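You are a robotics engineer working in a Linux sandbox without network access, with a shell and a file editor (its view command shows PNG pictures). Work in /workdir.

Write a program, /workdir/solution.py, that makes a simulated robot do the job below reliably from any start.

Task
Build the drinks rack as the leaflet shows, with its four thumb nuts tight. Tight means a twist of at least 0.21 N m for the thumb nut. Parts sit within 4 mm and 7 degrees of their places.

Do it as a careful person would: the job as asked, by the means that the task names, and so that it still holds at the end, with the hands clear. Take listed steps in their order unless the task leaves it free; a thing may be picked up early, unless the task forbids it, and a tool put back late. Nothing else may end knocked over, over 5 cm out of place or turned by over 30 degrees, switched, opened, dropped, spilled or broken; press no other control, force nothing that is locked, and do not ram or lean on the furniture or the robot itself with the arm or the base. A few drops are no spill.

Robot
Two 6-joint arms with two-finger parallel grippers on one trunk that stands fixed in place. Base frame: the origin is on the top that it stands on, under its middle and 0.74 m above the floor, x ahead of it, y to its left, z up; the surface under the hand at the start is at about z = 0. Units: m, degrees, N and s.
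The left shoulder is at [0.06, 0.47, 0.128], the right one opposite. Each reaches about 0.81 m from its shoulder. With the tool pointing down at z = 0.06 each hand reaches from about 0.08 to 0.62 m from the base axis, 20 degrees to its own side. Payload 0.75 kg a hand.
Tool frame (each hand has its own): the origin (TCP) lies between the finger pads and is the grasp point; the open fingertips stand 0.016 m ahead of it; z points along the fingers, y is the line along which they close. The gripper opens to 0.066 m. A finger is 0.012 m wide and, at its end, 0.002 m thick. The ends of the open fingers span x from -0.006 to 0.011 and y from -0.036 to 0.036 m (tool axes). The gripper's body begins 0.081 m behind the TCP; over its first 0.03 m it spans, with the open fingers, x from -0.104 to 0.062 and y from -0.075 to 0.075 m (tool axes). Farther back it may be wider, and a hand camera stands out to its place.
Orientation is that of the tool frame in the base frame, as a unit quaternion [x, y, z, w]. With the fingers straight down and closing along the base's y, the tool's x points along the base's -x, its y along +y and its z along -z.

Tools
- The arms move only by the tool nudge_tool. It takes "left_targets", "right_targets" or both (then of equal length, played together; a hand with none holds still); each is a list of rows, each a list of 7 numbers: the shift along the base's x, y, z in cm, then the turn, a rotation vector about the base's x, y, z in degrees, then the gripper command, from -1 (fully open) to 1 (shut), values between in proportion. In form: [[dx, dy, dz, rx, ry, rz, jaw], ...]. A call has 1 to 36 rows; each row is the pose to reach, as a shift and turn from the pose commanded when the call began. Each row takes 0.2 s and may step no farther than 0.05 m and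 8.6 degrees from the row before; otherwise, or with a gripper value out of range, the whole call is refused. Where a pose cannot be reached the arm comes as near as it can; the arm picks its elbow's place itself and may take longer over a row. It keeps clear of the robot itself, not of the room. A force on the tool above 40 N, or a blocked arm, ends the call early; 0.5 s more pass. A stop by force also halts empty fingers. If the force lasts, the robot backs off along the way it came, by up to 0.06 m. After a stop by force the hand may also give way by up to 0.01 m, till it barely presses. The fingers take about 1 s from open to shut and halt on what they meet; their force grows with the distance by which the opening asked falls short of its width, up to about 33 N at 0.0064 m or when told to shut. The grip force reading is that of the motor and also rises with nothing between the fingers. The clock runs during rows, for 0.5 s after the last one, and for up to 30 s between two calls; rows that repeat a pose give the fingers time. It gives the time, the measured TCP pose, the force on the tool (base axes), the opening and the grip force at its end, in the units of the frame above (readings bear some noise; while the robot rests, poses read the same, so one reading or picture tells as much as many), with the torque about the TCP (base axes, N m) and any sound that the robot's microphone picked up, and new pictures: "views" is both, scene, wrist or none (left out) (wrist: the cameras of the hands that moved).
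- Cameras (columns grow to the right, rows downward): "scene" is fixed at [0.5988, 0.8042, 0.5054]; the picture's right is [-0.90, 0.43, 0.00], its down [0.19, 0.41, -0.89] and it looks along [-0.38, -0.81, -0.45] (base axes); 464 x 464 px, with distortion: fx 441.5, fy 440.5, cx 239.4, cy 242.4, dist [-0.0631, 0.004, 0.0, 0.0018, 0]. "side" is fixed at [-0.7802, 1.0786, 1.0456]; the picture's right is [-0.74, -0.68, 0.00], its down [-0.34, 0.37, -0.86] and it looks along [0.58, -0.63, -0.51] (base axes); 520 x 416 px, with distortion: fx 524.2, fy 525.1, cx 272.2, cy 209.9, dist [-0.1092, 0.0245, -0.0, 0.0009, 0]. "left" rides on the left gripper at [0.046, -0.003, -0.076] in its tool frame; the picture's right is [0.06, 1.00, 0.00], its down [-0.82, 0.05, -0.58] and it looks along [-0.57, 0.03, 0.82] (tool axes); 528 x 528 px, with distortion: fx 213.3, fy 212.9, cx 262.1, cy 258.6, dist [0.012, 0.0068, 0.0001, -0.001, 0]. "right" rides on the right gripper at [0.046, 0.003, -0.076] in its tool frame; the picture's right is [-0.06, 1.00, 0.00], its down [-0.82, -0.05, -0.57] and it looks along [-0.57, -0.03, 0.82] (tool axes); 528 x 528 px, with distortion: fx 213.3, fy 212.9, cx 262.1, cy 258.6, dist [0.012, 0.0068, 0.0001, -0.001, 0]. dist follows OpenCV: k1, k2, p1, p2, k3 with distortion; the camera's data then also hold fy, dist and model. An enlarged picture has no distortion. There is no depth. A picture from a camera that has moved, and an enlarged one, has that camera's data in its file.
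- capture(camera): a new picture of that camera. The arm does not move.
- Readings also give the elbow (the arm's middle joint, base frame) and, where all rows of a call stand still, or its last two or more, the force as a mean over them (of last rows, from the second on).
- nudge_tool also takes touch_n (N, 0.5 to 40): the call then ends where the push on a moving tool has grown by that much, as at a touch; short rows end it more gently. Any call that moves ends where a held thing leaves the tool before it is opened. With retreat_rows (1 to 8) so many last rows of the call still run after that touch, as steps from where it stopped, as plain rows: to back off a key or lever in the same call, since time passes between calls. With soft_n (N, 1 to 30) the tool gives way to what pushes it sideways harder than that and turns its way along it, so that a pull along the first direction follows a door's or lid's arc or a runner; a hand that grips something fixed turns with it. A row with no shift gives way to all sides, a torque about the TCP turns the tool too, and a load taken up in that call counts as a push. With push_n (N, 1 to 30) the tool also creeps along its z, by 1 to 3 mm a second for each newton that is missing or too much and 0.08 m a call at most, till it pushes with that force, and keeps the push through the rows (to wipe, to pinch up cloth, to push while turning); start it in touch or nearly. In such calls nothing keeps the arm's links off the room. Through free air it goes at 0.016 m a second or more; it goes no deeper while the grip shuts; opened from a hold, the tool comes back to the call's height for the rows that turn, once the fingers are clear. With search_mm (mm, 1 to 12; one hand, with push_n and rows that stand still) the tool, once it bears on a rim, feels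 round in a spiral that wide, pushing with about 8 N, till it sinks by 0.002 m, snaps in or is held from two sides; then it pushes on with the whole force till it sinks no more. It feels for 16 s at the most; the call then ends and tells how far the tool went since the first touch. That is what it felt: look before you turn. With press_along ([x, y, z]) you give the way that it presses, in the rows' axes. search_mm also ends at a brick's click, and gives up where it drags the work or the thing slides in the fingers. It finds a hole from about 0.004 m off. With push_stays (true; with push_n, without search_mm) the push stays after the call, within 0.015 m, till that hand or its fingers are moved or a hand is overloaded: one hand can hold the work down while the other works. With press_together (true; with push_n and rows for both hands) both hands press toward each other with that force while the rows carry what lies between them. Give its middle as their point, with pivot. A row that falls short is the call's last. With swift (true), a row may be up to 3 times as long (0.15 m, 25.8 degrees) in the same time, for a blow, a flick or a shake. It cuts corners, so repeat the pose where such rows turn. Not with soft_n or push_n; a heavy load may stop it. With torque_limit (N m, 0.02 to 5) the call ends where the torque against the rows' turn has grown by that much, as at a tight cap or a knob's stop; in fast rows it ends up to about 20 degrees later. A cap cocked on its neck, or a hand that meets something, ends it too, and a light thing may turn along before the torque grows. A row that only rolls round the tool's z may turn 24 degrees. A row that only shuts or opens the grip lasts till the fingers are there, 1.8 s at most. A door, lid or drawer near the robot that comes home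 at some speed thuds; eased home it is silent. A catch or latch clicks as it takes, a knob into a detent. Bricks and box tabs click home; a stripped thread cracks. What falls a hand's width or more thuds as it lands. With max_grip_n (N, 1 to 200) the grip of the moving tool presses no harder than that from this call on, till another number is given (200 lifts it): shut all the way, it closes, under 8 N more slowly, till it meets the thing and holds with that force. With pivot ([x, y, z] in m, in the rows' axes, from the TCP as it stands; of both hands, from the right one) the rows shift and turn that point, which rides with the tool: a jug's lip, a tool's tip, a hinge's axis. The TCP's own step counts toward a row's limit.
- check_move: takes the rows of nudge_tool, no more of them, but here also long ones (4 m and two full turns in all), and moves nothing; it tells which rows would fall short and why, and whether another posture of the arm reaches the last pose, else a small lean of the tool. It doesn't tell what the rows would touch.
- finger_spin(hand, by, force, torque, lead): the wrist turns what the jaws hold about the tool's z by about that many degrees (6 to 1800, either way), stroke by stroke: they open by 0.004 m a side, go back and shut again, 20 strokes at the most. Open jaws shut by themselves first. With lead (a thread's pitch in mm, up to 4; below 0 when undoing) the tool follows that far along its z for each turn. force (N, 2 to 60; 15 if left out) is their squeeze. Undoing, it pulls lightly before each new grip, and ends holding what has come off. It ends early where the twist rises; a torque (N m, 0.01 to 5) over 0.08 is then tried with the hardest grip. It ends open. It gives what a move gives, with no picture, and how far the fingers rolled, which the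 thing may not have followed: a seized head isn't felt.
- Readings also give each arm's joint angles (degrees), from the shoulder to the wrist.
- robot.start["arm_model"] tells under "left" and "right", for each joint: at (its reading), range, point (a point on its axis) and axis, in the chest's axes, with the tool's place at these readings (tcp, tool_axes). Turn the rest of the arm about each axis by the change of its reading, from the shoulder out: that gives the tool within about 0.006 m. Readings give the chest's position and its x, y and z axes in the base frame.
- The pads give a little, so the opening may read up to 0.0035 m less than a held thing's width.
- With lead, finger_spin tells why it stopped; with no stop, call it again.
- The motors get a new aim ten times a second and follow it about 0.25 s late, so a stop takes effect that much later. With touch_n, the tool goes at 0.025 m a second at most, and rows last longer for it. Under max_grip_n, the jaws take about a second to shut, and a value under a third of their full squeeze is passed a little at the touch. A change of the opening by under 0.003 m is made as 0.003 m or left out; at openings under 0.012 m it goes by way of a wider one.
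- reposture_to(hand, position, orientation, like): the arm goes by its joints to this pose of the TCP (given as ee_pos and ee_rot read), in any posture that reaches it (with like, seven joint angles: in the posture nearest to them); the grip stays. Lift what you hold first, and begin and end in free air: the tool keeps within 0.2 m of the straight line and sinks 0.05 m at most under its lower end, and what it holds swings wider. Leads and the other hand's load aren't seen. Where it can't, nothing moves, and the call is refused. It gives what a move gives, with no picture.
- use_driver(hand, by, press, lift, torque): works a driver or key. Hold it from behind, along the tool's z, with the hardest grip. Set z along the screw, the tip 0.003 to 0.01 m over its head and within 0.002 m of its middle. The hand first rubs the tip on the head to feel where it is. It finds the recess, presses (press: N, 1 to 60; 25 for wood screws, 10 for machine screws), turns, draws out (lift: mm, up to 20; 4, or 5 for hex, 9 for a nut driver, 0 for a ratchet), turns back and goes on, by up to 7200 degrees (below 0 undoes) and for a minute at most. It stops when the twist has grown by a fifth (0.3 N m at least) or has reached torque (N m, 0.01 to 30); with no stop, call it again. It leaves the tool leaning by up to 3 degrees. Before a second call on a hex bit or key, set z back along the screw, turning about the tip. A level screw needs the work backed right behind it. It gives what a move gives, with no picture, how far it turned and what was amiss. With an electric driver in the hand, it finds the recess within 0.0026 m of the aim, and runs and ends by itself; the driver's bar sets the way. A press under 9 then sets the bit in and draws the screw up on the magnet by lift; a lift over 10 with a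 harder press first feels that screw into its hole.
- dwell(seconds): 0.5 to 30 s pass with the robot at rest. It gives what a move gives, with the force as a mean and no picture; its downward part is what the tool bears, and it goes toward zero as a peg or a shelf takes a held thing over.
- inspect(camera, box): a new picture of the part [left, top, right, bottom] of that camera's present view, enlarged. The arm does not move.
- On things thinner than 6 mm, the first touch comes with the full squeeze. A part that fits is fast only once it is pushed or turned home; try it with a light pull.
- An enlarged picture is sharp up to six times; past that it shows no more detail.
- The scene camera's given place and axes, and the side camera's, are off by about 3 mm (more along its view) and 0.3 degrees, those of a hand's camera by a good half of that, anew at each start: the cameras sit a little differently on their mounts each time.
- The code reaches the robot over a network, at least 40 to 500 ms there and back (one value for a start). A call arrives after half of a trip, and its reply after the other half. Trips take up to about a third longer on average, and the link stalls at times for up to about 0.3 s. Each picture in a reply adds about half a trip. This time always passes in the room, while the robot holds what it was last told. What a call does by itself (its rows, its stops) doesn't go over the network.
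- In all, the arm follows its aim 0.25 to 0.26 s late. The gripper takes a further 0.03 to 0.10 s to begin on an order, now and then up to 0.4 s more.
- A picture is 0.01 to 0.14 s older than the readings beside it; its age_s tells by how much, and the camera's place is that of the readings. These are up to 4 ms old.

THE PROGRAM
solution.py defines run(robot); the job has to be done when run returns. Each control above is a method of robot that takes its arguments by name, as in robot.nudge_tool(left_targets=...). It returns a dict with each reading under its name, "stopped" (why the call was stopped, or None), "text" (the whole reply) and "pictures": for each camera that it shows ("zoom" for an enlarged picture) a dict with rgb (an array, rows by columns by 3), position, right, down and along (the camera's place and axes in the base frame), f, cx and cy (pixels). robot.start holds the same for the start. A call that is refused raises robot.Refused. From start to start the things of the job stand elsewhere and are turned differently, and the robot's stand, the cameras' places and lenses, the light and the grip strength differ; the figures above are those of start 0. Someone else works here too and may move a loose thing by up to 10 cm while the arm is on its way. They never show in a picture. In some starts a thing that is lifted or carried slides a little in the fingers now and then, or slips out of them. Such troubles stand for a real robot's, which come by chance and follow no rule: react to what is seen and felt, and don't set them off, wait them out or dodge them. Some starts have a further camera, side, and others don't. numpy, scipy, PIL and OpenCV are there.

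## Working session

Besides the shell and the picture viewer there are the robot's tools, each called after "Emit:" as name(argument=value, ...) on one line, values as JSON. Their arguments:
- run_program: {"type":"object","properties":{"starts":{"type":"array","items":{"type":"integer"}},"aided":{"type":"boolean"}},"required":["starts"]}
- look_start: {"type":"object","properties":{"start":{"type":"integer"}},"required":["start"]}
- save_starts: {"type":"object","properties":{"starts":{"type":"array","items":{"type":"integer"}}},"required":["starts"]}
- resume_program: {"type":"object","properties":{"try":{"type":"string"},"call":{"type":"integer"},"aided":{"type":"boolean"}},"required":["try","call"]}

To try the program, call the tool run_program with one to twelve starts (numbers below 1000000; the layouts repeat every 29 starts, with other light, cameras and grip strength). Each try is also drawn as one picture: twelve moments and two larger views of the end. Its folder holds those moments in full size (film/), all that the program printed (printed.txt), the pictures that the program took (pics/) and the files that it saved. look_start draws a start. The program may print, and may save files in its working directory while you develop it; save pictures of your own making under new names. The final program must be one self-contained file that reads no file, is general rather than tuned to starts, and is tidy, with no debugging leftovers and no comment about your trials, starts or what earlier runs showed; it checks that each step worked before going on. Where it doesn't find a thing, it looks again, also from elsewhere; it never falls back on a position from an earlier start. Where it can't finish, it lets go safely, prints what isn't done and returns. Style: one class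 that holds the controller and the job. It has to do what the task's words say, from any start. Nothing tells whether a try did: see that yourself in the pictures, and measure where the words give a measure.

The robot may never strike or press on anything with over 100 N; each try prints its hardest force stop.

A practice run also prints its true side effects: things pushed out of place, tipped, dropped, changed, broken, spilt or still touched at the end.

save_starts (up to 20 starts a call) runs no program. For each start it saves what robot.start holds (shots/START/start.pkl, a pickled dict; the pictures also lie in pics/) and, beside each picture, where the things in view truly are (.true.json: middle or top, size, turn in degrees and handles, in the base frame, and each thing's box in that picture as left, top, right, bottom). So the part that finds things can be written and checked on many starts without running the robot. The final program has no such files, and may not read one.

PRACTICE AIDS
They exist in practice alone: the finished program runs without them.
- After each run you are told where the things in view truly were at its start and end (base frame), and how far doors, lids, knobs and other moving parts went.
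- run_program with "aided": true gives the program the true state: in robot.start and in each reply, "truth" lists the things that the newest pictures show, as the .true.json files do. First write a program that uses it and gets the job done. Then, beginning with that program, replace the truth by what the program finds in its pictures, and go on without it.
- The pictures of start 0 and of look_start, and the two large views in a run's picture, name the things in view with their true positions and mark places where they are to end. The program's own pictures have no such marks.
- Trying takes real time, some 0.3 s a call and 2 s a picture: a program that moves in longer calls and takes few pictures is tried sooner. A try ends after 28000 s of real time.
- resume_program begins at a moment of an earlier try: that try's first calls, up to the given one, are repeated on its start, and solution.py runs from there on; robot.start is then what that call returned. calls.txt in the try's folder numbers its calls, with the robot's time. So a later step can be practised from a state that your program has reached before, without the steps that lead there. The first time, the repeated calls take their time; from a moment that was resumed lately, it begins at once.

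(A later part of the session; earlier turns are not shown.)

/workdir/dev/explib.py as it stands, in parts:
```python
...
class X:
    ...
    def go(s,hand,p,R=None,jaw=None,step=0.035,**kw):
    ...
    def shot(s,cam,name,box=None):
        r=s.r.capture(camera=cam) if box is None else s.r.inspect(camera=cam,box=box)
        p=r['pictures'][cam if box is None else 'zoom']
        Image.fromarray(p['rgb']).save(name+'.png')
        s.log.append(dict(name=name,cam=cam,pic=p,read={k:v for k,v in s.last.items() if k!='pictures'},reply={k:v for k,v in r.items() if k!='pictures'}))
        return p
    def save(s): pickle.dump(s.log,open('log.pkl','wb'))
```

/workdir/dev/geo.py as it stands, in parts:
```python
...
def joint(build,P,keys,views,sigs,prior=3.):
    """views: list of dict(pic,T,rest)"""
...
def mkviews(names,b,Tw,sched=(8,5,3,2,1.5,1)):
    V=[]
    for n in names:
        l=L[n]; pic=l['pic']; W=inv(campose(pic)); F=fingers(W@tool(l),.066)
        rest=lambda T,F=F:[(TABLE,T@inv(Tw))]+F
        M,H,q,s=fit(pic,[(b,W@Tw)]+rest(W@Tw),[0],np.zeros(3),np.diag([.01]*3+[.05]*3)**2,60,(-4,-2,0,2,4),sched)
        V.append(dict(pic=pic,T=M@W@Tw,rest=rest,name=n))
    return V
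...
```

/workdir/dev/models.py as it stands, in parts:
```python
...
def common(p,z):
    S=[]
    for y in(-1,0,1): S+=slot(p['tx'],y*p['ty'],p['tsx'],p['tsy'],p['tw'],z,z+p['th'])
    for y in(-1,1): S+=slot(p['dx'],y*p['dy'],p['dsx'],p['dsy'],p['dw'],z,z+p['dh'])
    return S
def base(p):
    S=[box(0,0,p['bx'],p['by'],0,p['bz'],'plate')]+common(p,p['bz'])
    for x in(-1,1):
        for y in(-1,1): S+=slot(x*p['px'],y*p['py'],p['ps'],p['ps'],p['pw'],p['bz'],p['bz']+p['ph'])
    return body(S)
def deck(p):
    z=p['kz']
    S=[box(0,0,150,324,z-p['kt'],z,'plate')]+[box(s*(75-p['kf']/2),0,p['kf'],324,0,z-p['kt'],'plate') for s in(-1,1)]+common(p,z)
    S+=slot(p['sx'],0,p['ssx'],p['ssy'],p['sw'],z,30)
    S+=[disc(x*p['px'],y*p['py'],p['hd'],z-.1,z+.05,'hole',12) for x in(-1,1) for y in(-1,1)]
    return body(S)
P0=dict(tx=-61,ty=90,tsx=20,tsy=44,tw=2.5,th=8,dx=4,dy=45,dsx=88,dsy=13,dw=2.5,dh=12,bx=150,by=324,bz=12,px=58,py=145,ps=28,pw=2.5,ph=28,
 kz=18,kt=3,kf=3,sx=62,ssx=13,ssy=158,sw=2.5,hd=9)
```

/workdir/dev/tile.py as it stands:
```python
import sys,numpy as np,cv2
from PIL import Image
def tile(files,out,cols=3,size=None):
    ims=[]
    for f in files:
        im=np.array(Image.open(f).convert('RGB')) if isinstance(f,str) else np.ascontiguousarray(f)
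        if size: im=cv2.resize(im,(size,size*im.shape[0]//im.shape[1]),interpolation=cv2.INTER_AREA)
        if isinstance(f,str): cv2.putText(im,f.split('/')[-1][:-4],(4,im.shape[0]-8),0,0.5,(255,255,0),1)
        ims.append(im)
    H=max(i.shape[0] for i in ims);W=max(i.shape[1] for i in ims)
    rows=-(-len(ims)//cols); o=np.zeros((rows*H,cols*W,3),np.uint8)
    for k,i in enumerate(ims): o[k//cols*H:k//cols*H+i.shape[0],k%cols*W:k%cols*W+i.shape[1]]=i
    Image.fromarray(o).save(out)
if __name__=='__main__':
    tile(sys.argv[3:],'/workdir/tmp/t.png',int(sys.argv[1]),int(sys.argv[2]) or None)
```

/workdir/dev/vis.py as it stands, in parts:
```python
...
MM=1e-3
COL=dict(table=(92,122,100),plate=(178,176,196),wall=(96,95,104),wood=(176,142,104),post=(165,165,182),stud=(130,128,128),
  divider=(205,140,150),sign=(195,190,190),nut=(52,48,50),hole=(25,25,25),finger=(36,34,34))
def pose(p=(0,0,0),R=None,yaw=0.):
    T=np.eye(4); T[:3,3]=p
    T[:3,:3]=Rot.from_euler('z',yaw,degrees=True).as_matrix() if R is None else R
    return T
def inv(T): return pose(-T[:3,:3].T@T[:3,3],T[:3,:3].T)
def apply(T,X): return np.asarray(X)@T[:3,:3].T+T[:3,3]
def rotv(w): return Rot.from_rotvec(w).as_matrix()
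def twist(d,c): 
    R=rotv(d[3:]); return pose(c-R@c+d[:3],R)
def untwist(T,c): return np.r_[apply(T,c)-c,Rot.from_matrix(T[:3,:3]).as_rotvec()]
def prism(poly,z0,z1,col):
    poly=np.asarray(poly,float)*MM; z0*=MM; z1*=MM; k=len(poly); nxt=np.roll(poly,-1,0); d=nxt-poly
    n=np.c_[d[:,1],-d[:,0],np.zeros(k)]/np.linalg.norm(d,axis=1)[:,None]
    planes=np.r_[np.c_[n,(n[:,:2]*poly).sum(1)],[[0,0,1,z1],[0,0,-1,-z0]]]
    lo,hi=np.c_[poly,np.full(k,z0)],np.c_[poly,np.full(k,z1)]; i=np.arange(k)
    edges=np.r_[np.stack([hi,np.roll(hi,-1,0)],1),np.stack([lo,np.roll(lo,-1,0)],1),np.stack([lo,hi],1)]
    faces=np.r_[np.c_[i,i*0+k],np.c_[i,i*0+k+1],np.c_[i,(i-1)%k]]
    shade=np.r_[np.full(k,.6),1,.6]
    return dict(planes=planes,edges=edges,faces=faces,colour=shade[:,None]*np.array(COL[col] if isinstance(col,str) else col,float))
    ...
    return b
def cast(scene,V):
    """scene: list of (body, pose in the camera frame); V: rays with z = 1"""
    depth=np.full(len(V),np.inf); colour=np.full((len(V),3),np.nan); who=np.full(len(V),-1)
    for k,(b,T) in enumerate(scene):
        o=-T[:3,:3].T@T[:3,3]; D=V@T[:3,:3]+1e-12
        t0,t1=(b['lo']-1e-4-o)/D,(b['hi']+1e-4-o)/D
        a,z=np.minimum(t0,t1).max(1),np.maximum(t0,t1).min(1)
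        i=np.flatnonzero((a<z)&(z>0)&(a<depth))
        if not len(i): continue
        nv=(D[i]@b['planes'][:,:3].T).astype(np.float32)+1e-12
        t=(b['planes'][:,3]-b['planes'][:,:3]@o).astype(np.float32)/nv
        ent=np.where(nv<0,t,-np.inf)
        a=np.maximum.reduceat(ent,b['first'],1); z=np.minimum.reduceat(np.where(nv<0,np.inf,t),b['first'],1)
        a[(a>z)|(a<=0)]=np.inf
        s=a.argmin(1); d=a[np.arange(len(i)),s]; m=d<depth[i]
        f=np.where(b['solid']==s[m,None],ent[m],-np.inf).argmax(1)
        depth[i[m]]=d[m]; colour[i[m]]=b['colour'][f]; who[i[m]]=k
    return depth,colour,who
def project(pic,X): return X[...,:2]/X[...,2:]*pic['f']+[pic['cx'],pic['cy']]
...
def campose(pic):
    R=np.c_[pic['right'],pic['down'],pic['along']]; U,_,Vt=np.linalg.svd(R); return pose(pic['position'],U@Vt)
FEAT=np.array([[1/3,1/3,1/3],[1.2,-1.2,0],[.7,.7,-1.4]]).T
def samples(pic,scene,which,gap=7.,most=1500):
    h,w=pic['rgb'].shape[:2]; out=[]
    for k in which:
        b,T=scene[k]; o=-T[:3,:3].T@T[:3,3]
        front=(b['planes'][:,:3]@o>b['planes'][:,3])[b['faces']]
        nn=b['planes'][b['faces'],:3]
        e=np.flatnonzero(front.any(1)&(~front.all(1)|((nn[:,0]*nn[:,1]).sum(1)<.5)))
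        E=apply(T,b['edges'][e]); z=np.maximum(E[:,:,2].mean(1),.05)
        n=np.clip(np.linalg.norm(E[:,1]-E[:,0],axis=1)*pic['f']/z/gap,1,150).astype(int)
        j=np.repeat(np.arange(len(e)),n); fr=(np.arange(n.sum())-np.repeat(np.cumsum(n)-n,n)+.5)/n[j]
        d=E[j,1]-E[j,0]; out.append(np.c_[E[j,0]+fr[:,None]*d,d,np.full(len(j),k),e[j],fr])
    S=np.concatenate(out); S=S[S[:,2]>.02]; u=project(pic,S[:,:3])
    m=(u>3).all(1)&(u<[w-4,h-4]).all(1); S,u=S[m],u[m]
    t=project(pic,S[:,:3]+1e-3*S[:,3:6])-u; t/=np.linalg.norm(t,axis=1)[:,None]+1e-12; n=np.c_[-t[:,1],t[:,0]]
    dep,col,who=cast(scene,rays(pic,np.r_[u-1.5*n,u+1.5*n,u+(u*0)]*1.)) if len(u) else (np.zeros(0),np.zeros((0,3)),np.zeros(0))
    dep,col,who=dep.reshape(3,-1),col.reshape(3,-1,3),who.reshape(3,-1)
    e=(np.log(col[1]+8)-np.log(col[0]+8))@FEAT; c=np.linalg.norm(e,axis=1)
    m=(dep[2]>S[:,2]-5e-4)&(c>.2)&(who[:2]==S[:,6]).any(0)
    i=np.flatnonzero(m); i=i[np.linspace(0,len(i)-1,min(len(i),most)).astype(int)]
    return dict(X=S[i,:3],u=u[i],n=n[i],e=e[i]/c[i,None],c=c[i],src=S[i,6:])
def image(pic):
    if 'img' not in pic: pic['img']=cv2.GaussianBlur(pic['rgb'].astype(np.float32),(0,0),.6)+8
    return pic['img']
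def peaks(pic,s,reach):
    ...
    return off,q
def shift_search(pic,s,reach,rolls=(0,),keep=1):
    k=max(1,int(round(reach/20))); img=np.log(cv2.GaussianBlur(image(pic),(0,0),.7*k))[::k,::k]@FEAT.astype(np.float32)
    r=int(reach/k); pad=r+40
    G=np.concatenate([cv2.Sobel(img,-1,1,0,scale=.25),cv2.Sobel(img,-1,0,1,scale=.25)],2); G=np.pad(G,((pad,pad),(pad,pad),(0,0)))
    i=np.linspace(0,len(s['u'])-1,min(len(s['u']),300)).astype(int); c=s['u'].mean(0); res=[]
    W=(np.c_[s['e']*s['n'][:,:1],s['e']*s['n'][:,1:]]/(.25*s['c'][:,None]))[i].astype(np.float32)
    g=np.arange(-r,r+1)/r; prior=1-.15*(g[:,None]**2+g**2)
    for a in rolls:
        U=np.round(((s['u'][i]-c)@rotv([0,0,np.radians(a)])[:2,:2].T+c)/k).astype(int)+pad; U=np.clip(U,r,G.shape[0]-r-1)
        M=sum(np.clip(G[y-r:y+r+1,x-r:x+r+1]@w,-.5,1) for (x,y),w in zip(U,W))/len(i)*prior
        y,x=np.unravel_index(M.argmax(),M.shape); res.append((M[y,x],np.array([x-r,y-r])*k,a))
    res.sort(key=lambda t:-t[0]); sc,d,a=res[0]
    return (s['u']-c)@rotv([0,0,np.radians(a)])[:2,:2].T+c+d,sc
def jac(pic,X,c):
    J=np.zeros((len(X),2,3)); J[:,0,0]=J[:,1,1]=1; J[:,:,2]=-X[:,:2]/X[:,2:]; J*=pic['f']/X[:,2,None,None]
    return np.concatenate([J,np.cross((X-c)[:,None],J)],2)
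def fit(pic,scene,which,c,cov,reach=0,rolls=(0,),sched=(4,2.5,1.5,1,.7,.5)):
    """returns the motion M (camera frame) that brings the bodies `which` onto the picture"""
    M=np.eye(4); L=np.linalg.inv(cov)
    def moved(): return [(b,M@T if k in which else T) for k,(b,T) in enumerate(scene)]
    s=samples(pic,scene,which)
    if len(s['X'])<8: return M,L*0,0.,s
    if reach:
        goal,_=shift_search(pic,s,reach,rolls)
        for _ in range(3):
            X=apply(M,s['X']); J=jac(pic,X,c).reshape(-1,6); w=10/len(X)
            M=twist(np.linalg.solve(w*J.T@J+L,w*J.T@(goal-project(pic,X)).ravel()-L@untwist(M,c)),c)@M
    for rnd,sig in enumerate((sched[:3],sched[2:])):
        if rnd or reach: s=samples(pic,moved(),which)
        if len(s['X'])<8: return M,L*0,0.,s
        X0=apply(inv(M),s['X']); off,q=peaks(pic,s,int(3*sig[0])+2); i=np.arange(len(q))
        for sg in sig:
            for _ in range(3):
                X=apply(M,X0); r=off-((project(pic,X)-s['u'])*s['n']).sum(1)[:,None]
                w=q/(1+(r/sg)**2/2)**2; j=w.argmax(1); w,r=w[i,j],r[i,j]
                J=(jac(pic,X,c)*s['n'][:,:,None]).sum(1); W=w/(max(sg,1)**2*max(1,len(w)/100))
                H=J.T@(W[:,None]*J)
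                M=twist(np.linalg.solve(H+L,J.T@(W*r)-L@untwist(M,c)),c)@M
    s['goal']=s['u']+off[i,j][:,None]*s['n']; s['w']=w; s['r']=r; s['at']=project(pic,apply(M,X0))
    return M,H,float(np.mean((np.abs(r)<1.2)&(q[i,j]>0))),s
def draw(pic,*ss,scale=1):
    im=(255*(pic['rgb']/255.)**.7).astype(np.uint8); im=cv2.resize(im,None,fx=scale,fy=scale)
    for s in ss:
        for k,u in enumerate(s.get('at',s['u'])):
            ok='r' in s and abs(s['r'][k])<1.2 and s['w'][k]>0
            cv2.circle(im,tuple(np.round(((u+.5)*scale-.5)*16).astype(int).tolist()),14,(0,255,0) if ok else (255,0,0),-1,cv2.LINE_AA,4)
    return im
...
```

View /workdir/tmp/t.png

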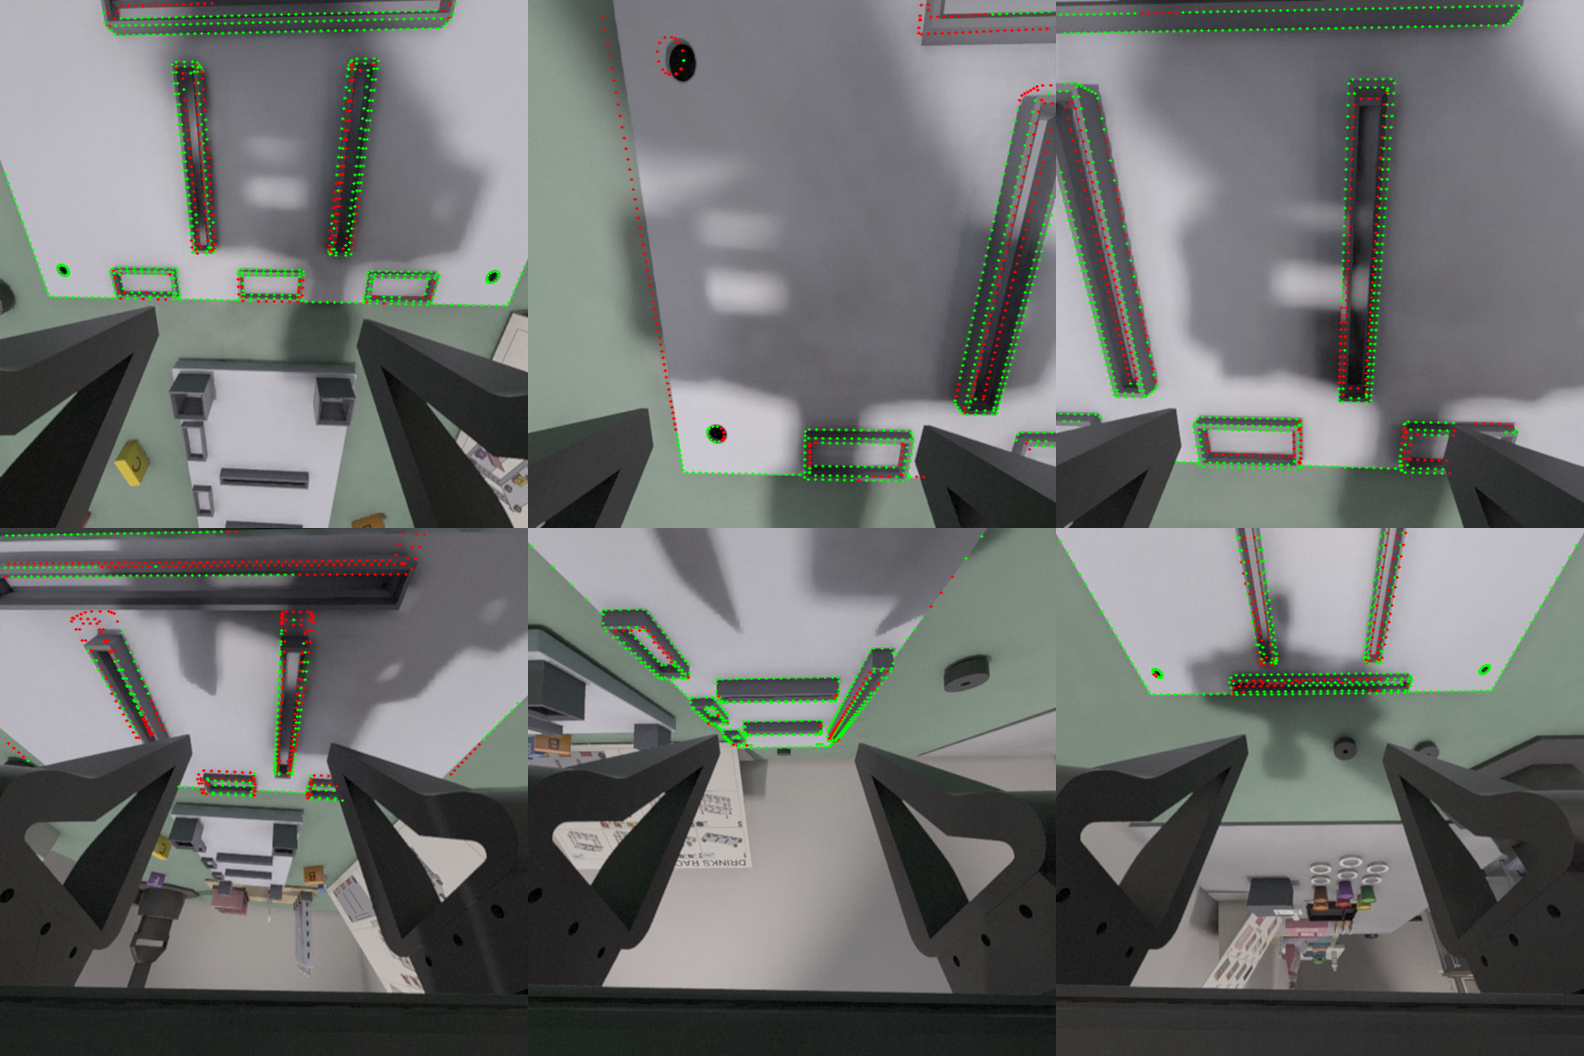

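```bash
cd /workdir/runs/009_start0; python3 - <<'E'
import sys; sys.path.insert(0,'/workdir/dev')
import numpy as np,cv2
from PIL import Image
from tile import tile
def crop(n,x,y,s,g=1.):
    im=np.array(Image.open(n+'.png'))[y:y+s,x:x+s].astype(float); im=np.clip(im*g/255,0,1)**.7*255
    return cv2.resize(im.astype(np.uint8),(520,520),interpolation=cv2.INTER_CUBIC)
tile([crop('baseB_0',260,130,200),crop('baseB_0',30,150,190,2),crop('baseC_0',60,210,160,2),crop('baseD_0',380,100,130,1.3),crop('deckD_0',250,60,130,2),crop('deckC_0',110,20,90,1.5)],'/workdir/tmp/t.png',3)
E
```

```text
(no output)
```

View /workdir/tmp/t.png

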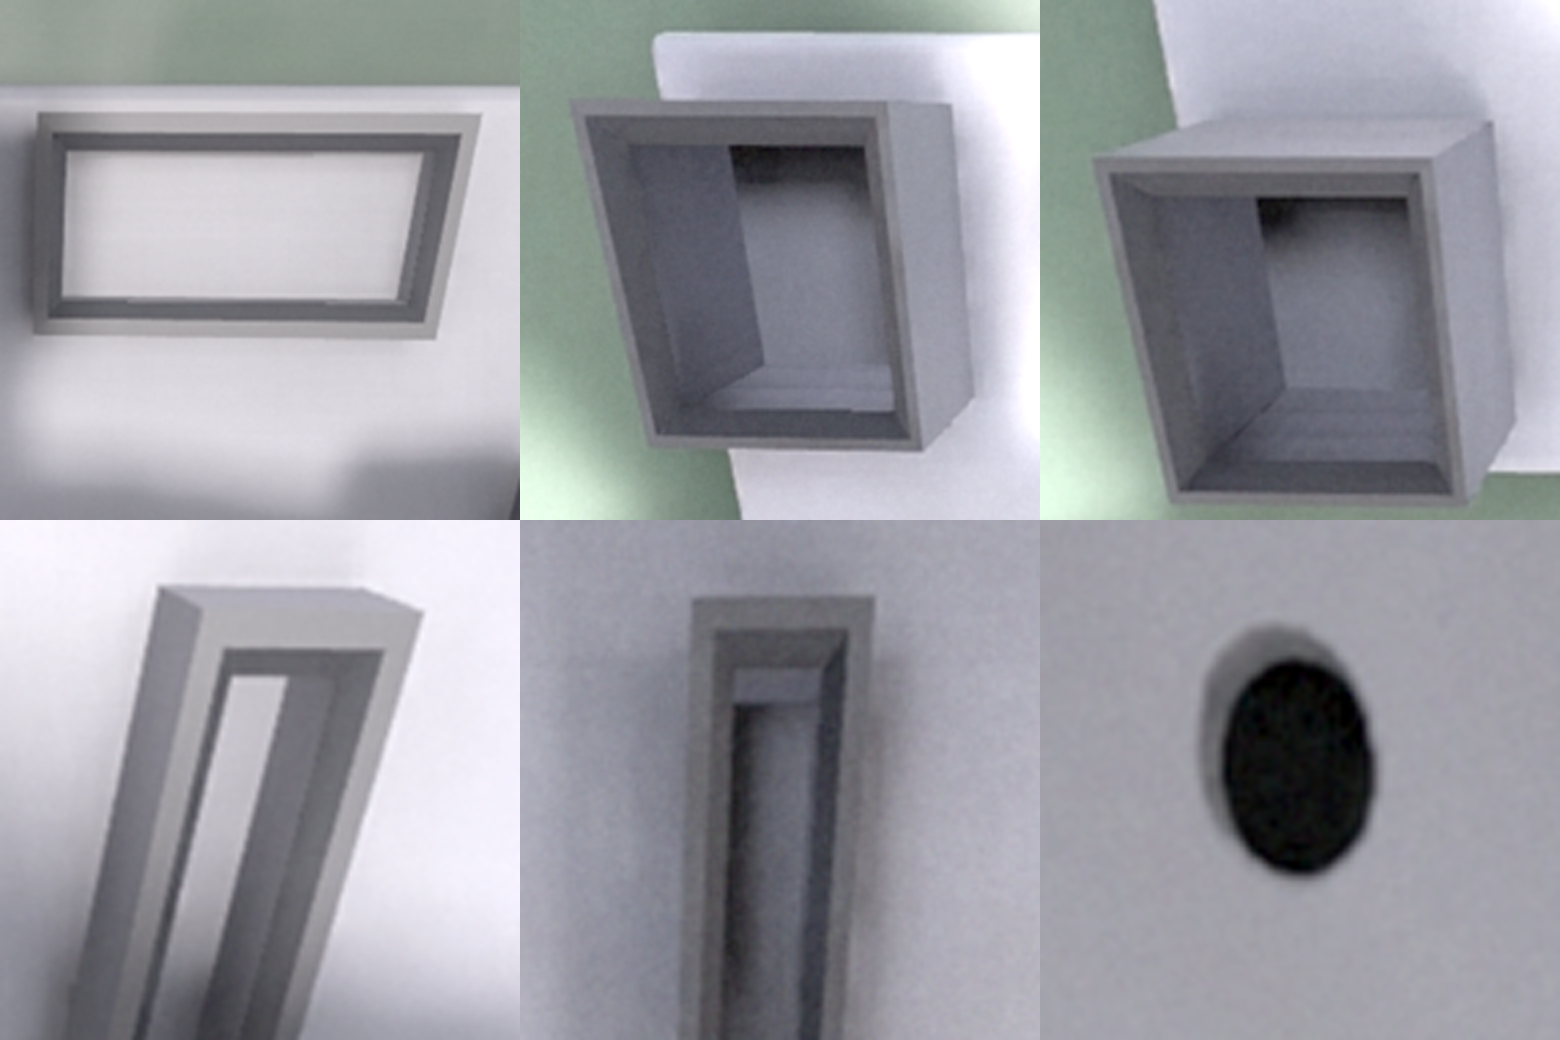

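```bash
cd /workdir; python3 - <<'E'
import re
s=open('dev/vis.py').read()
a=s.index('def prism'); b=s.index('def cast')
new='''def solid(P,col):
    P=np.asarray(P,float)*MM; h=ConvexHull(P)
    _,keep,face=np.unique(np.round(h.equations,6)+0.,axis=0,return_index=True,return_inverse=True); planes=h.equations[keep]*[1,1,1,-1]; face=face.ravel()
    E=sorted((*sorted(np.delete(s,k)),face[i],face[j]) for i,s in enumerate(h.simplices) for k,j in enumerate(h.neighbors[i]) if face[i]<face[j])
    E=np.array(E if col is not None else np.zeros((0,4)),int)
    c=np.array(COL[col] if isinstance(col,str) else (np.nan,)*3 if col is None else col,float)
    return dict(planes=planes,edges=P[E[:,:2]],faces=E[:,2:],colour=np.where(planes[:,2:3]>.9,1,.6)*c,verts=P)
def box(x,y,sx,sy,z0,z1,col):
    return solid([(x+a*sx/2,y+b*sy/2,z) for a in(-1,1) for b in(-1,1) for z in(z0,z1)],col)
def disc(x,y,d,z0,z1,col,k=16):
    r=d/(1+np.cos(np.pi/k))
    return solid([(x+r*np.cos(a),y+r*np.sin(a),z) for a in np.arange(k)*2*np.pi/k for z in(z0,z1)],col)
def slot(x,y,sx,sy,w,z0,z1,top=1.5,ch=2.):
    cut=((0,z0),(0,z1),(top,z1),(w,z1-ch),(w,z0))
    return [solid([(x+a*(sx/2-i),y+b*(sy/2-i),z) for a,b in ends for i,z in cut],'wall') for ends in(((-1,-1),(-1,1)),((1,-1),(1,1)),((-1,-1),(1,-1)),((-1,1),(1,1)))]
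def hull(P): return solid(P,None)
def body(solids):
    first=np.cumsum([0]+[len(s['planes']) for s in solids])
    b={k:np.concatenate([s[k] for s in solids]) for k in('planes','edges','colour','verts')}
    b['faces']=np.concatenate([s['faces']+o for s,o in zip(solids,first)]); b['first']=first[:-1]
    b['solid']=np.repeat(np.arange(len(solids)),np.diff(first))
    b['lo'],b['hi']=b['verts'].min(0),b['verts'].max(0)
    return b
'''
s=s[:a]+new+s[b:]
s=s.replace("(nn[:,0]*nn[:,1]).sum(1)<.5","(nn[:,0]*nn[:,1]).sum(1)<.85")
open('dev/vis.py','w').write(s)
s=open('dev/models.py').read()
s=s.replace("z,z+p['th'])","z,z+p['th'],p['tt'],p['tc'])").replace("z,z+p['dh'])","z,z+p['dh'],p['dt'],p['dc'])").replace("p['bz']+p['ph'])","p['bz']+p['ph'],p['pt'],p['pc'])").replace("p['sw'],z,30)","p['sw'],z,30,p['st'],p['dc'])")
s=s[:s.index('P0=')]+"""P0=dict(tx=-63,ty=86,tsx=19,tsy=43,tw=3,th=8,tt=1.5,tc=2,dx=2,dy=43,dsx=87,dsy=12,dw=3,dh=12,dt=1.5,dc=2,bx=150,by=324,bz=12,px=56,py=145,ps=27,pw=3,ph=28,pt=1,pc=3,
 kz=18,kt=3,kf=3,sx=64,ssx=12,ssy=157,sw=3,st=1.5,hd=7.6)
"""
open('dev/models.py','w').write(s)
E
cat > dev/geo2.py <<'E'
from geo import *
P=dict(P0); bk='tw th tt tc dw dh dt dc bx by bz ps pw ph pt pc tx dx'.split(); Tw=pose((.365,-.06,0))
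names=['baseA_1','baseA_2','baseB_0','baseB_1','baseC_0','baseC_1','baseD_0','baseD_1','baseE_0','baseE_1','baseF_0','baseF_1','baseL_0','baseL_1']
for it in range(2):
    V=mkviews(names,base(P),Tw,(12,8,5,3,2,1.5,1)); P=joint(base,P,bk,V,[5]*4+[3]*4+[2]*4+[1.2]*4+[.7]*3)
tile([draw(v['pic'],v['s']) for v in V if v['name'] in('baseB_0','baseB_1','baseD_0','baseE_0','baseF_0','baseL_0')],'/workdir/tmp/t.png',3)
for v in V: print(v['name'],untwist(inv(campose(v['pic']))@Tw@inv(v['T']),np.zeros(3))*([1000]*3+[57.3]*3))
E
cd dev; time python3 geo2.py
```

```text
[0.75 0.82 0.85 0.87 0.34 0.77 0.55 0.69 0.37 0.8  0.89 0.83 0.42 0.78]
tw=3.01(0.03) th=7.91(0.06) tt=1.56(0.02) tc=2.27(0.15) dw=2.87(0.05) dh=11.98(0.06) dt=1.48(0.02) dc=1.56(0.13) bx=149.34(0.09) by=323.99(0.12) bz=13.44(0.30) ps=26.73(0.05) pw=2.87(0.14) ph=28.13(0.11) pt=1.00(0.04) pc=3.06(0.30) tx=-62.87(0.04) dx=2.16(0.05)
[0.75 0.82 0.86 0.87 0.34 0.78 0.46 0.7  0.32 0.24 0.9  0.8  0.43 0.78]
tw=2.98(0.03) th=8.05(0.07) tt=1.58(0.02) tc=2.18(0.15) dw=2.90(0.06) dh=11.87(0.06) dt=1.50(0.03) dc=1.55(0.14) bx=149.47(0.09) by=324.09(0.12) bz=13.36(0.29) ps=26.75(0.05) pw=2.78(0.14) ph=28.30(0.12) pt=1.01(0.04) pc=2.92(0.30) tx=-62.91(0.04) dx=2.06(0.06)
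baseA_1 [ 7.84 -4.04  9.58 -2.19 -1.19 -2.11]
baseA_2 [ 8.08 -4.26  9.76 -2.2  -1.25 -2.17]
baseB_0 [ 5.42 -0.35 10.43 -2.3   0.   -4.63]
baseB_1 [ 5.66 -0.04 10.2  -2.27 -0.01 -4.65]
baseC_0 [ 2.74  4.45 -1.2  -1.41  1.84 -3.46]
baseC_1 [ 6.49 -0.56  9.74 -1.94 -0.51 -4.5 ]
baseD_0 [  5.53 -12.88  -0.16  -2.8    0.61  -4.07]
baseD_1 [ 6.3  -2.24  9.72 -2.73  0.59 -4.05]
baseE_0 [ 6.66 -2.36  2.02 -3.84  4.1  -0.54]
baseE_1 [ 10.35 -10.71  -1.68  -4.21   1.75  -0.45]
baseF_0 [-7.23 -2.69 12.2   2.59  2.39 -4.  ]
baseF_1 [-7.09 -2.28 12.17  2.67  2.38 -4.07]
baseL_0 [  5.35 -12.47  -1.08  -0.27  -2.39   3.09]
baseL_1 [11.3  -4.91 -8.86  1.32 -3.02  2.52]
real	0m35.932s
user	0m51.891s
sys	0m2.790s
```

View /workdir/tmp/t.png

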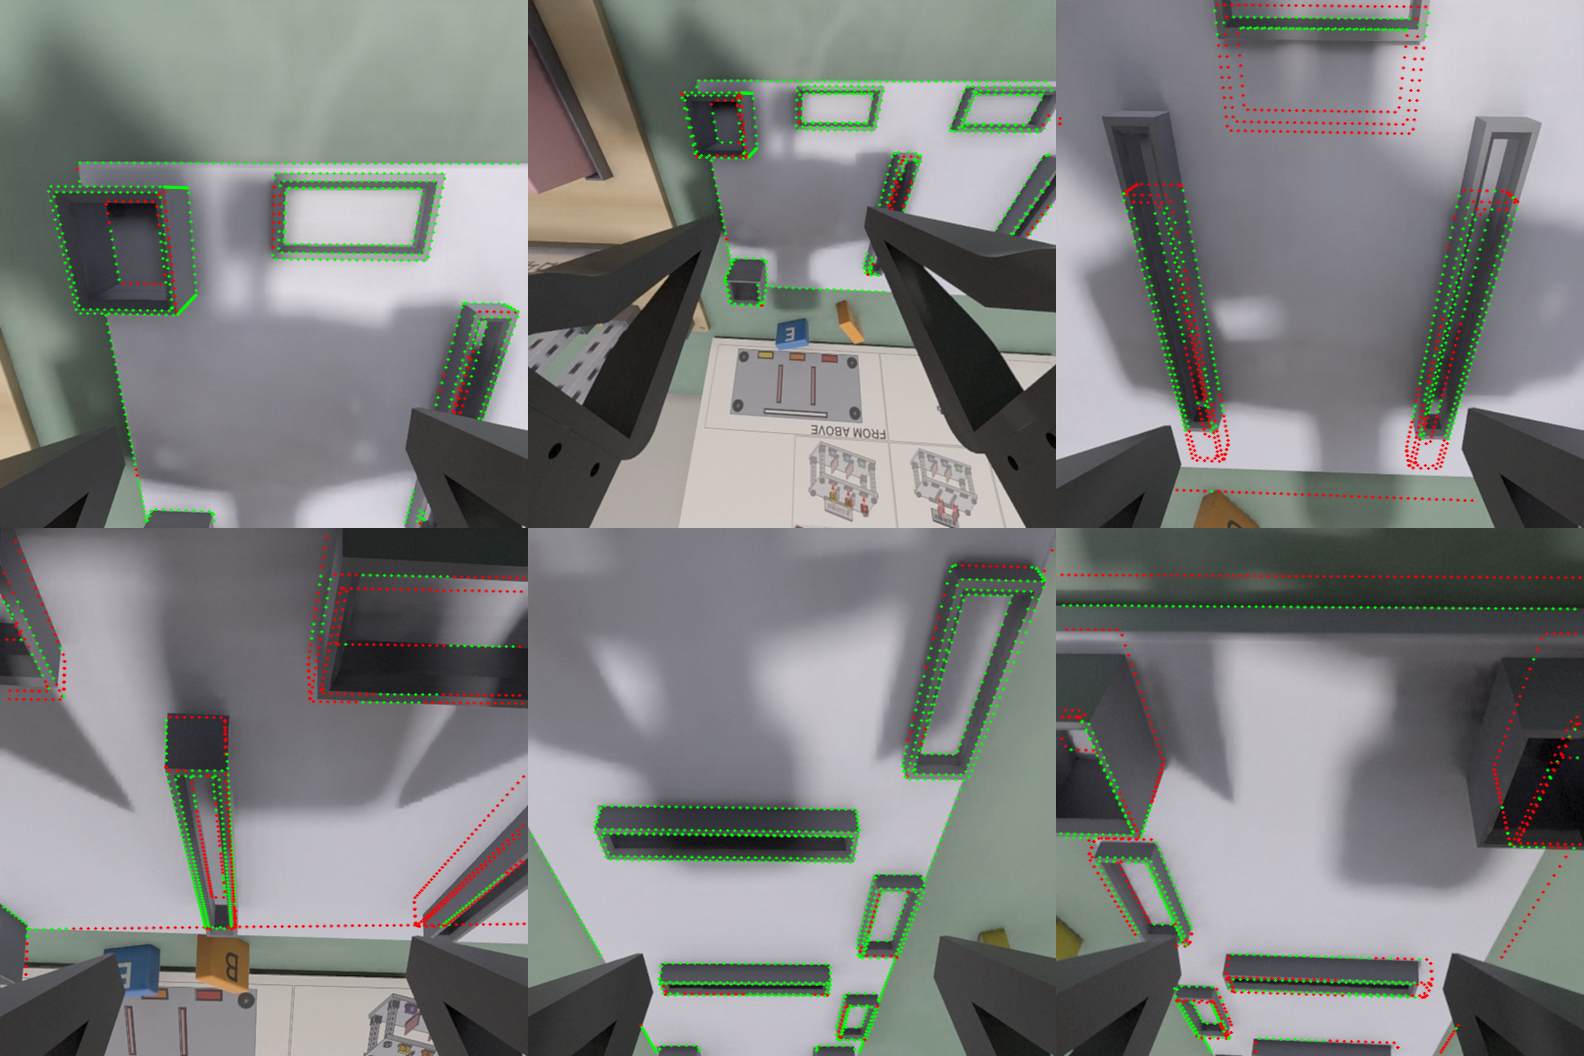

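```bash
cd /workdir; python3 - <<'E'
s=open('dev/vis.py').read()
a=s.index('def shift_search'); b=s.index('def jac')
s=s[:a]+'''def shift_search(pic,s,reach,wide):
    k=max(1,int(round(reach/20))); img=np.log(cv2.GaussianBlur(image(pic),(0,0),.7*k))[::k,::k]@FEAT.astype(np.float32)
    r=int(reach/k); pad=r+40
    G=np.concatenate([cv2.Sobel(img,-1,1,0,scale=.25),cv2.Sobel(img,-1,0,1,scale=.25)],2); G=np.pad(G,((pad,pad),(pad,pad),(0,0)))
    i=np.linspace(0,len(s['u'])-1,min(len(s['u']),250)).astype(int); c=s['u'].mean(0); res=[]
    W=(np.c_[s['e']*s['n'][:,:1],s['e']*s['n'][:,1:]]/(.25*s['c'][:,None]))[i].astype(np.float32)
    g=np.arange(-r,r+1)/r; prior=1-.15*(g[:,None]**2+g**2)
    for a in((-6,-4,-2,0,2,4,6) if wide else(0,)):
      for z in((.9,.95,1,1.05,1.1) if wide else(1,)):
        u=z*(s['u']-c)@rotv([0,0,np.radians(a)])[:2,:2].T+c
        U=np.clip(np.round(u[i]/k).astype(int)+pad,r,G.shape[0]-r-1)
        M=sum(np.clip(G[y-r:y+r+1,x-r:x+r+1]@w,-.5,1) for (x,y),w in zip(U,W))/len(i)*prior
        y,x=np.unravel_index(M.argmax(),M.shape); res.append((M[y,x],u+np.array([x-r,y-r])*k))
    res.sort(key=lambda t:-t[0])
    return [u for _,u in res[:6]]
'''+s[b:]
a=s.index('def fit('); b=s.index('def draw')
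s=s[:a]+'''def fit(pic,scene,which,c,cov,reach=0,wide=False,sched=(4,2.5,1.5,1,.7,.5),good=.7):
    """returns the motion M (camera frame) that brings the bodies `which` onto the picture"""
    L=np.linalg.inv(cov); s0=samples(pic,scene,which); best=(np.eye(4),L*0,0.,s0)
    if len(s0['X'])<8: return best
    for goal in(shift_search(pic,s0,reach,wide) if reach else [None]):
        M=np.eye(4); s=s0
        for _ in range(3 if reach else 0):
            X=apply(M,s['X']); J=jac(pic,X,c).reshape(-1,6); w=1/len(X)
            M=twist(np.linalg.solve(w*J.T@J+L,w*J.T@(goal-project(pic,X)).ravel()-L@untwist(M,c)),c)@M
        for rnd,sig in enumerate((sched[:3],sched[2:])):
            if rnd or reach: s=samples(pic,[(b,M@T if k in which else T) for k,(b,T) in enumerate(scene)],which)
            if len(s['X'])<8: break
            X0=apply(inv(M),s['X']); off,q=peaks(pic,s,int(3*sig[0])+2); i=np.arange(len(q))
            for sg in sig:
                for _ in range(3):
                    X=apply(M,X0); r=off-((project(pic,X)-s['u'])*s['n']).sum(1)[:,None]
                    w=q/(1+(r/sg)**2/2)**2; j=w.argmax(1); w,r=w[i,j],r[i,j]
                    J=(jac(pic,X,c)*s['n'][:,:,None]).sum(1); W=w/(max(sg,1)**2*max(1,len(w)/100))
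                    H=J.T@(W[:,None]*J)
                    M=twist(np.linalg.solve(H+L,J.T@(W*r)-L@untwist(M,c)),c)@M
        else:
            s['w']=w; s['r']=r; s['at']=project(pic,apply(M,X0)); score=float(np.mean((np.abs(r)<1.2)&(w>0)))
            if score>best[2]: best=(M,H,score,s)
            if score>good: break
    return best
'''+s[b:]
open('dev/vis.py','w').write(s)
s=open('dev/geo.py').read()
s=s.replace("60,(-4,-2,0,2,4),sched","70,True,sched")
open('dev/geo.py','w').write(s)
s=open('dev/models.py').read()
s=s.replace("bz=12,","bz=14,").replace("ps=27,","ps=26.8,")
s+='''
def tray(p):
    S=[box(p['ox'],0,p['lx'],p['ly'],0,8,'wood')]
    for y in(-3,-1,1,3):
        S+=slot(-110,26*y,p['dsx'],p['dsy'],3,8,8+p['dh'])+[box(-110,26*y,p['Dx'],p['Dy'],8,8+p['Dz'],'divider')]
        S+=slot(90,29*y,p['ps'],p['ps'],3,8,8+p['ph'],1,3)+[box(90,29*y,p['Pw'],p['Pw'],8,8+p['Pz'],'post'),disc(90,29*y,p['Sd'],8+p['Pz'],174,'stud',8)]
    S+=slot(0,0,p['ssx'],p['ssy'],3,8,8+p['sh'])+[box(0,0,5,150,8,68,'sign')]
    return body(S)
PT=dict(ox=-25,lx=290,ly=220,dsx=87,dsy=12,dh=10,Dx=80,Dy=5,Dz=50,ps=27,ph=20,Pw=20,Pz=150,Sd=6,ssx=12,ssy=157,sh=10)
'''
open('dev/models.py','w').write(s)
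E
cat > dev/geo3.py <<'E'
from geo import *
P=dict(PT); bk=list(PT); Tw=pose((.405,-.39,0))
names=[f'tray{c}_{k}' for c in 'ABCDE' for k in(0,1)]
for it in range(2):
    V=mkviews(names,tray(P),Tw,(8,5,3,2,1.5,1)); P=joint(tray,P,bk,V,[8]*4+[5]*4+[3]*4+[2]*4+[1.2]*4+[.7]*3,8)
tile([draw(v['pic'],v['s']) for v in V if v['name'] in('trayA_1','trayB_0','trayC_0','trayD_0','trayD_1','trayE_1')],'/workdir/tmp/t.png',3)
for v in V: print(v['name'],untwist(inv(campose(v['pic']))@Tw@inv(v['T']),np.zeros(3))*([1000]*3+[57.3]*3))
E
cd dev; time python3 geo3.py
```

```text
[0.76 0.7  0.66 0.69 0.71 0.77 0.74 0.72 0.75 0.7 ]
ox=-25.29(0.11) lx=289.81(0.22) ly=229.80(0.14) dsx=89.01(0.13) dsy=12.80(0.07) dh=10.19(0.15) Dx=78.86(0.13) Dy=4.59(0.04) Dz=49.95(0.13) ps=28.67(0.06) ph=21.97(0.10) Pw=19.36(0.04) Pz=149.22(0.13) Sd=5.22(0.13) ssx=12.73(0.13) ssy=158.93(0.46) sh=9.77(0.20)
[0.76 0.7  0.66 0.69 0.71 0.77 0.75 0.72 0.75 0.7 ]
ox=-25.29(0.11) lx=289.81(0.22) ly=229.80(0.14) dsx=89.01(0.13) dsy=12.80(0.07) dh=10.19(0.15) Dx=78.86(0.13) Dy=4.59(0.04) Dz=49.95(0.13) ps=28.67(0.06) ph=21.97(0.10) Pw=19.36(0.04) Pz=149.23(0.13) Sd=5.22(0.13) ssx=12.72(0.13) ssy=158.99(0.48) sh=9.77(0.20)
trayA_0 [ 0.86  0.32  2.47 -0.54 -1.59 -3.78]
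trayA_1 [ 0.73  1.12  3.23 -0.36 -1.5  -3.79]
trayB_0 [ 1.35 -0.12  2.71 -0.38 -1.15 -4.22]
trayB_1 [ 1.29 -0.21  2.81 -0.37 -1.09 -4.22]
trayC_0 [ 1.26  1.87  4.02 -0.76  2.39 -4.98]
trayC_1 [ 1.01  1.94  4.01 -0.78  2.48 -4.93]
trayD_0 [-1.95  1.93  3.08 -0.62  0.14 -5.2 ]
trayD_1 [-1.88  1.86  2.87 -0.7   0.16 -5.2 ]
trayE_0 [-2.37  1.25  2.98  3.56  2.71 -2.26]
trayE_1 [-2.45  1.04  2.72  3.44  2.74 -2.2 ]
real	1m6.:00s
user	1m20.761s
sys	0m3.519s
```

View /workdir/tmp/t.png

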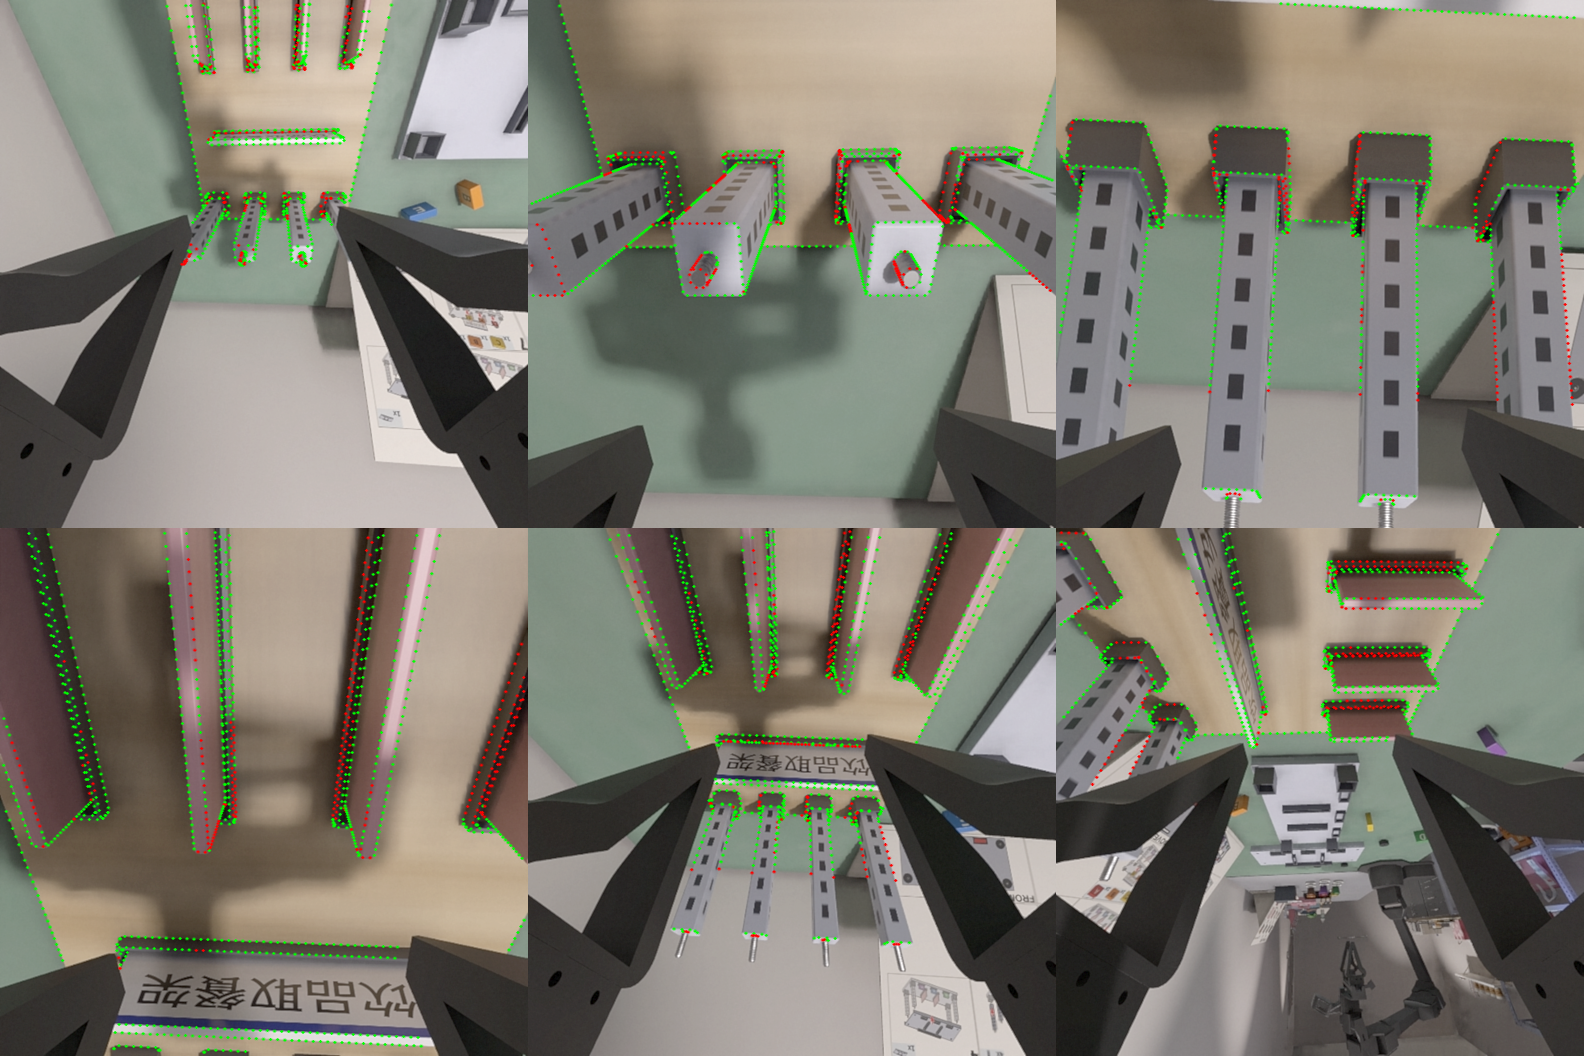

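```bash
cd /workdir; cat >> dev/models.py <<'E'
PT.update(lx=290,ly=230,dsx=89,dsy=13,dh=10,Dx=79,Dy=4.6,ps=28.8,ph=22,Pw=19.4,Pz=149.4,Sd=5.6,ssx=13,ssy=159,sh=10)
E
cat > dev/arm.py <<'E'
from vis import *
UPPER=np.hypot(.0596,.3); BENT=np.arctan2(.0596,.3); FORE=.3; HAND=.1998
SH={'left':np.array([.06,.47,.128]),'right':np.array([.06,-.47,.128])}
TOOL=np.array([[0,0,1.],[0,1,0],[-1,0,0]])
def rx(a): return rotv([a,0,0])
def ry(a): return rotv([0,a,0])
def rz(a): return rotv([0,0,a])
def frames(h,q):
    """q: waist, shoulder, elbow, forearm roll, wrist pitch, wrist roll (rad)"""
    R1=rz(q[0]); R2=R1@ry(q[1]); R3=R2@ry(q[2]); R4=R3@rx(q[3]); R5=R4@ry(q[4]); R6=R5@rx(q[5])
    e=SH[h]+R2@[.0596,0,.3]; w=e+FORE*R3[:,0]
    return np.array([SH[h],SH[h],e,w,w,w]),np.array([R1[:,2],R2[:,1],R3[:,1],R4[:,0],R5[:,1],R6[:,0]]),pose(w+HAND*R6[:,0],R6@TOOL)
def fk(h,q): return frames(h,q)[2]
def ik(h,T):
    w=T[:3,3]-HAND*T[:3,2]-SH[h]; q1=np.arctan2(w[1],w[0]); r=np.hypot(w[0],w[1]); d=np.linalg.norm(w)
    if d>UPPER+FORE-1e-4 or d<.1: return None
    a=np.arccos((UPPER**2+d*d-FORE**2)/(2*UPPER*d)); b=np.arccos((FORE**2+d*d-UPPER**2)/(2*FORE*d)); el=np.arctan2(w[2],r)
    q2=np.pi/2-el-a-BENT; q3=b-el-q2
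    M=(rz(q1)@ry(q2+q3)).T@T[:3,:3]@TOOL.T
    return np.array([q1,q2,q3,np.arctan2(M[1,0],-M[2,0]),np.arccos(np.clip(M[0,0],-1,1)),np.arctan2(M[0,1],M[0,2])])
def ori(yaw=0,tilt=0,roll=0): return rz(np.radians(yaw))@ry(np.radians(180-tilt))@rx(np.radians(roll))
E
cat > solution.py <<'E'
import sys; sys.path.insert(0,'/workdir/dev')
from explib import *
import arm, vis
def run(robot):
    x=X(robot); rng=np.random.default_rng(1)
    W=[0,0,528,528]; M=[66,0,462,396]
    sg=[t for t in robot.start['truth'] if 'sign' in t['name']][0]['centre']; B=np.array([sg[0]-.04,sg[1]+.33,0])
    x.log.append(dict(name='start',start={k:v for k,v in robot.start.items()}))
    x.go('right',[0.3,-0.4,0.3],ori(0,0))
    for h,s in(('left',1),('right',-1)):
        n=0
        while n<26:
            p=np.array([rng.uniform(.2,.46),rng.uniform(-.4,.4),rng.uniform(.1,.28)]); R=ori(rng.uniform(-100,100),rng.uniform(-15,40))
            if p[1]<-.17 and p[2]<.24: continue
            T=vis.pose(p,R.as_matrix()); q=arm.ik(h,T)
            if q is None or not(.4<q[4]<2.05 and abs(q[3])<1.5 and abs(q[5])<2.6 and q[2]>-1.05): continue
            if (p+R.apply([-.11,0,-.09]))[0]>.53: continue
            c=p+R.apply([.046,0,-.076]); d=R.apply([-.2,0,1]); hit=c-d*c[2]/d[2]
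            if not(abs(hit[0]-.36)<.08 and -.4<hit[1]<.3): continue
            p0=x.st[h][0]
            if min(p0[1],p[1])<-.17 and min(p0[2],p[2])<.24:
                x.go(h,[p0[0],p0[1],max(p0[2],.24)]); x.go(h,[p[0],p[1],max(p[2],.24)],R)
            x.go(h,p,R); x.last=robot.dwell(seconds=.5); x.shot(h,f'{h}{n}',M); n+=1
            if n%9==0:
                for k,d in enumerate(([.02,0,0],[-.02,0,0],[0,.02,0],[0,-.02,0],[0,0,.02],[0,0,-.02])):
                    x.go(h,p+d); x.go(h,p); x.last=robot.dwell(seconds=.5); x.shot(h,f'{h}{n}b{k}',M)
        p0=x.st[h][0]; x.go(h,[p0[0],p0[1],max(p0[2],.24)]); x.go(h,[0.3,s*0.4,0.3],ori(0,0))
    x.save()
E
cd dev; python3 -c "
from arm import *
T=pose([0.3008, -0.3988, 0.3309],Rot.from_quat([0.001, 1.0, 0.0, -0.004]).as_matrix()); print(np.degrees(ik('right',T)),[16.4, -17.0, 0.0, 87.9, 0.1, 109.5, 16.4])
T=pose([0.3381, -0.0004, 0.2419],Rot.from_quat([0.001, 0.99, 0.008, 0.143]).as_matrix()); q=ik('left',T); print(np.degrees(q),[64.9, 46.9, 0.0, 14.5, -16.4, 111.6, 57.7]); print(abs(fk('left',q)-T).max())"
```

```text
[ 16.36881913 -17.01039914  -2.13347242   0.13757216 109.58347569
  16.52902485] [16.4, -17.0, 0.0, 87.9, 0.1, 109.5, 16.4]
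[-64.92443214  46.50093442 -74.80347888  16.37761631 111.19169525
 -57.90078478] [64.9, 46.9, 0.0, 14.5, -16.4, 111.6, 57.7]
1.915134717478395e-15
```

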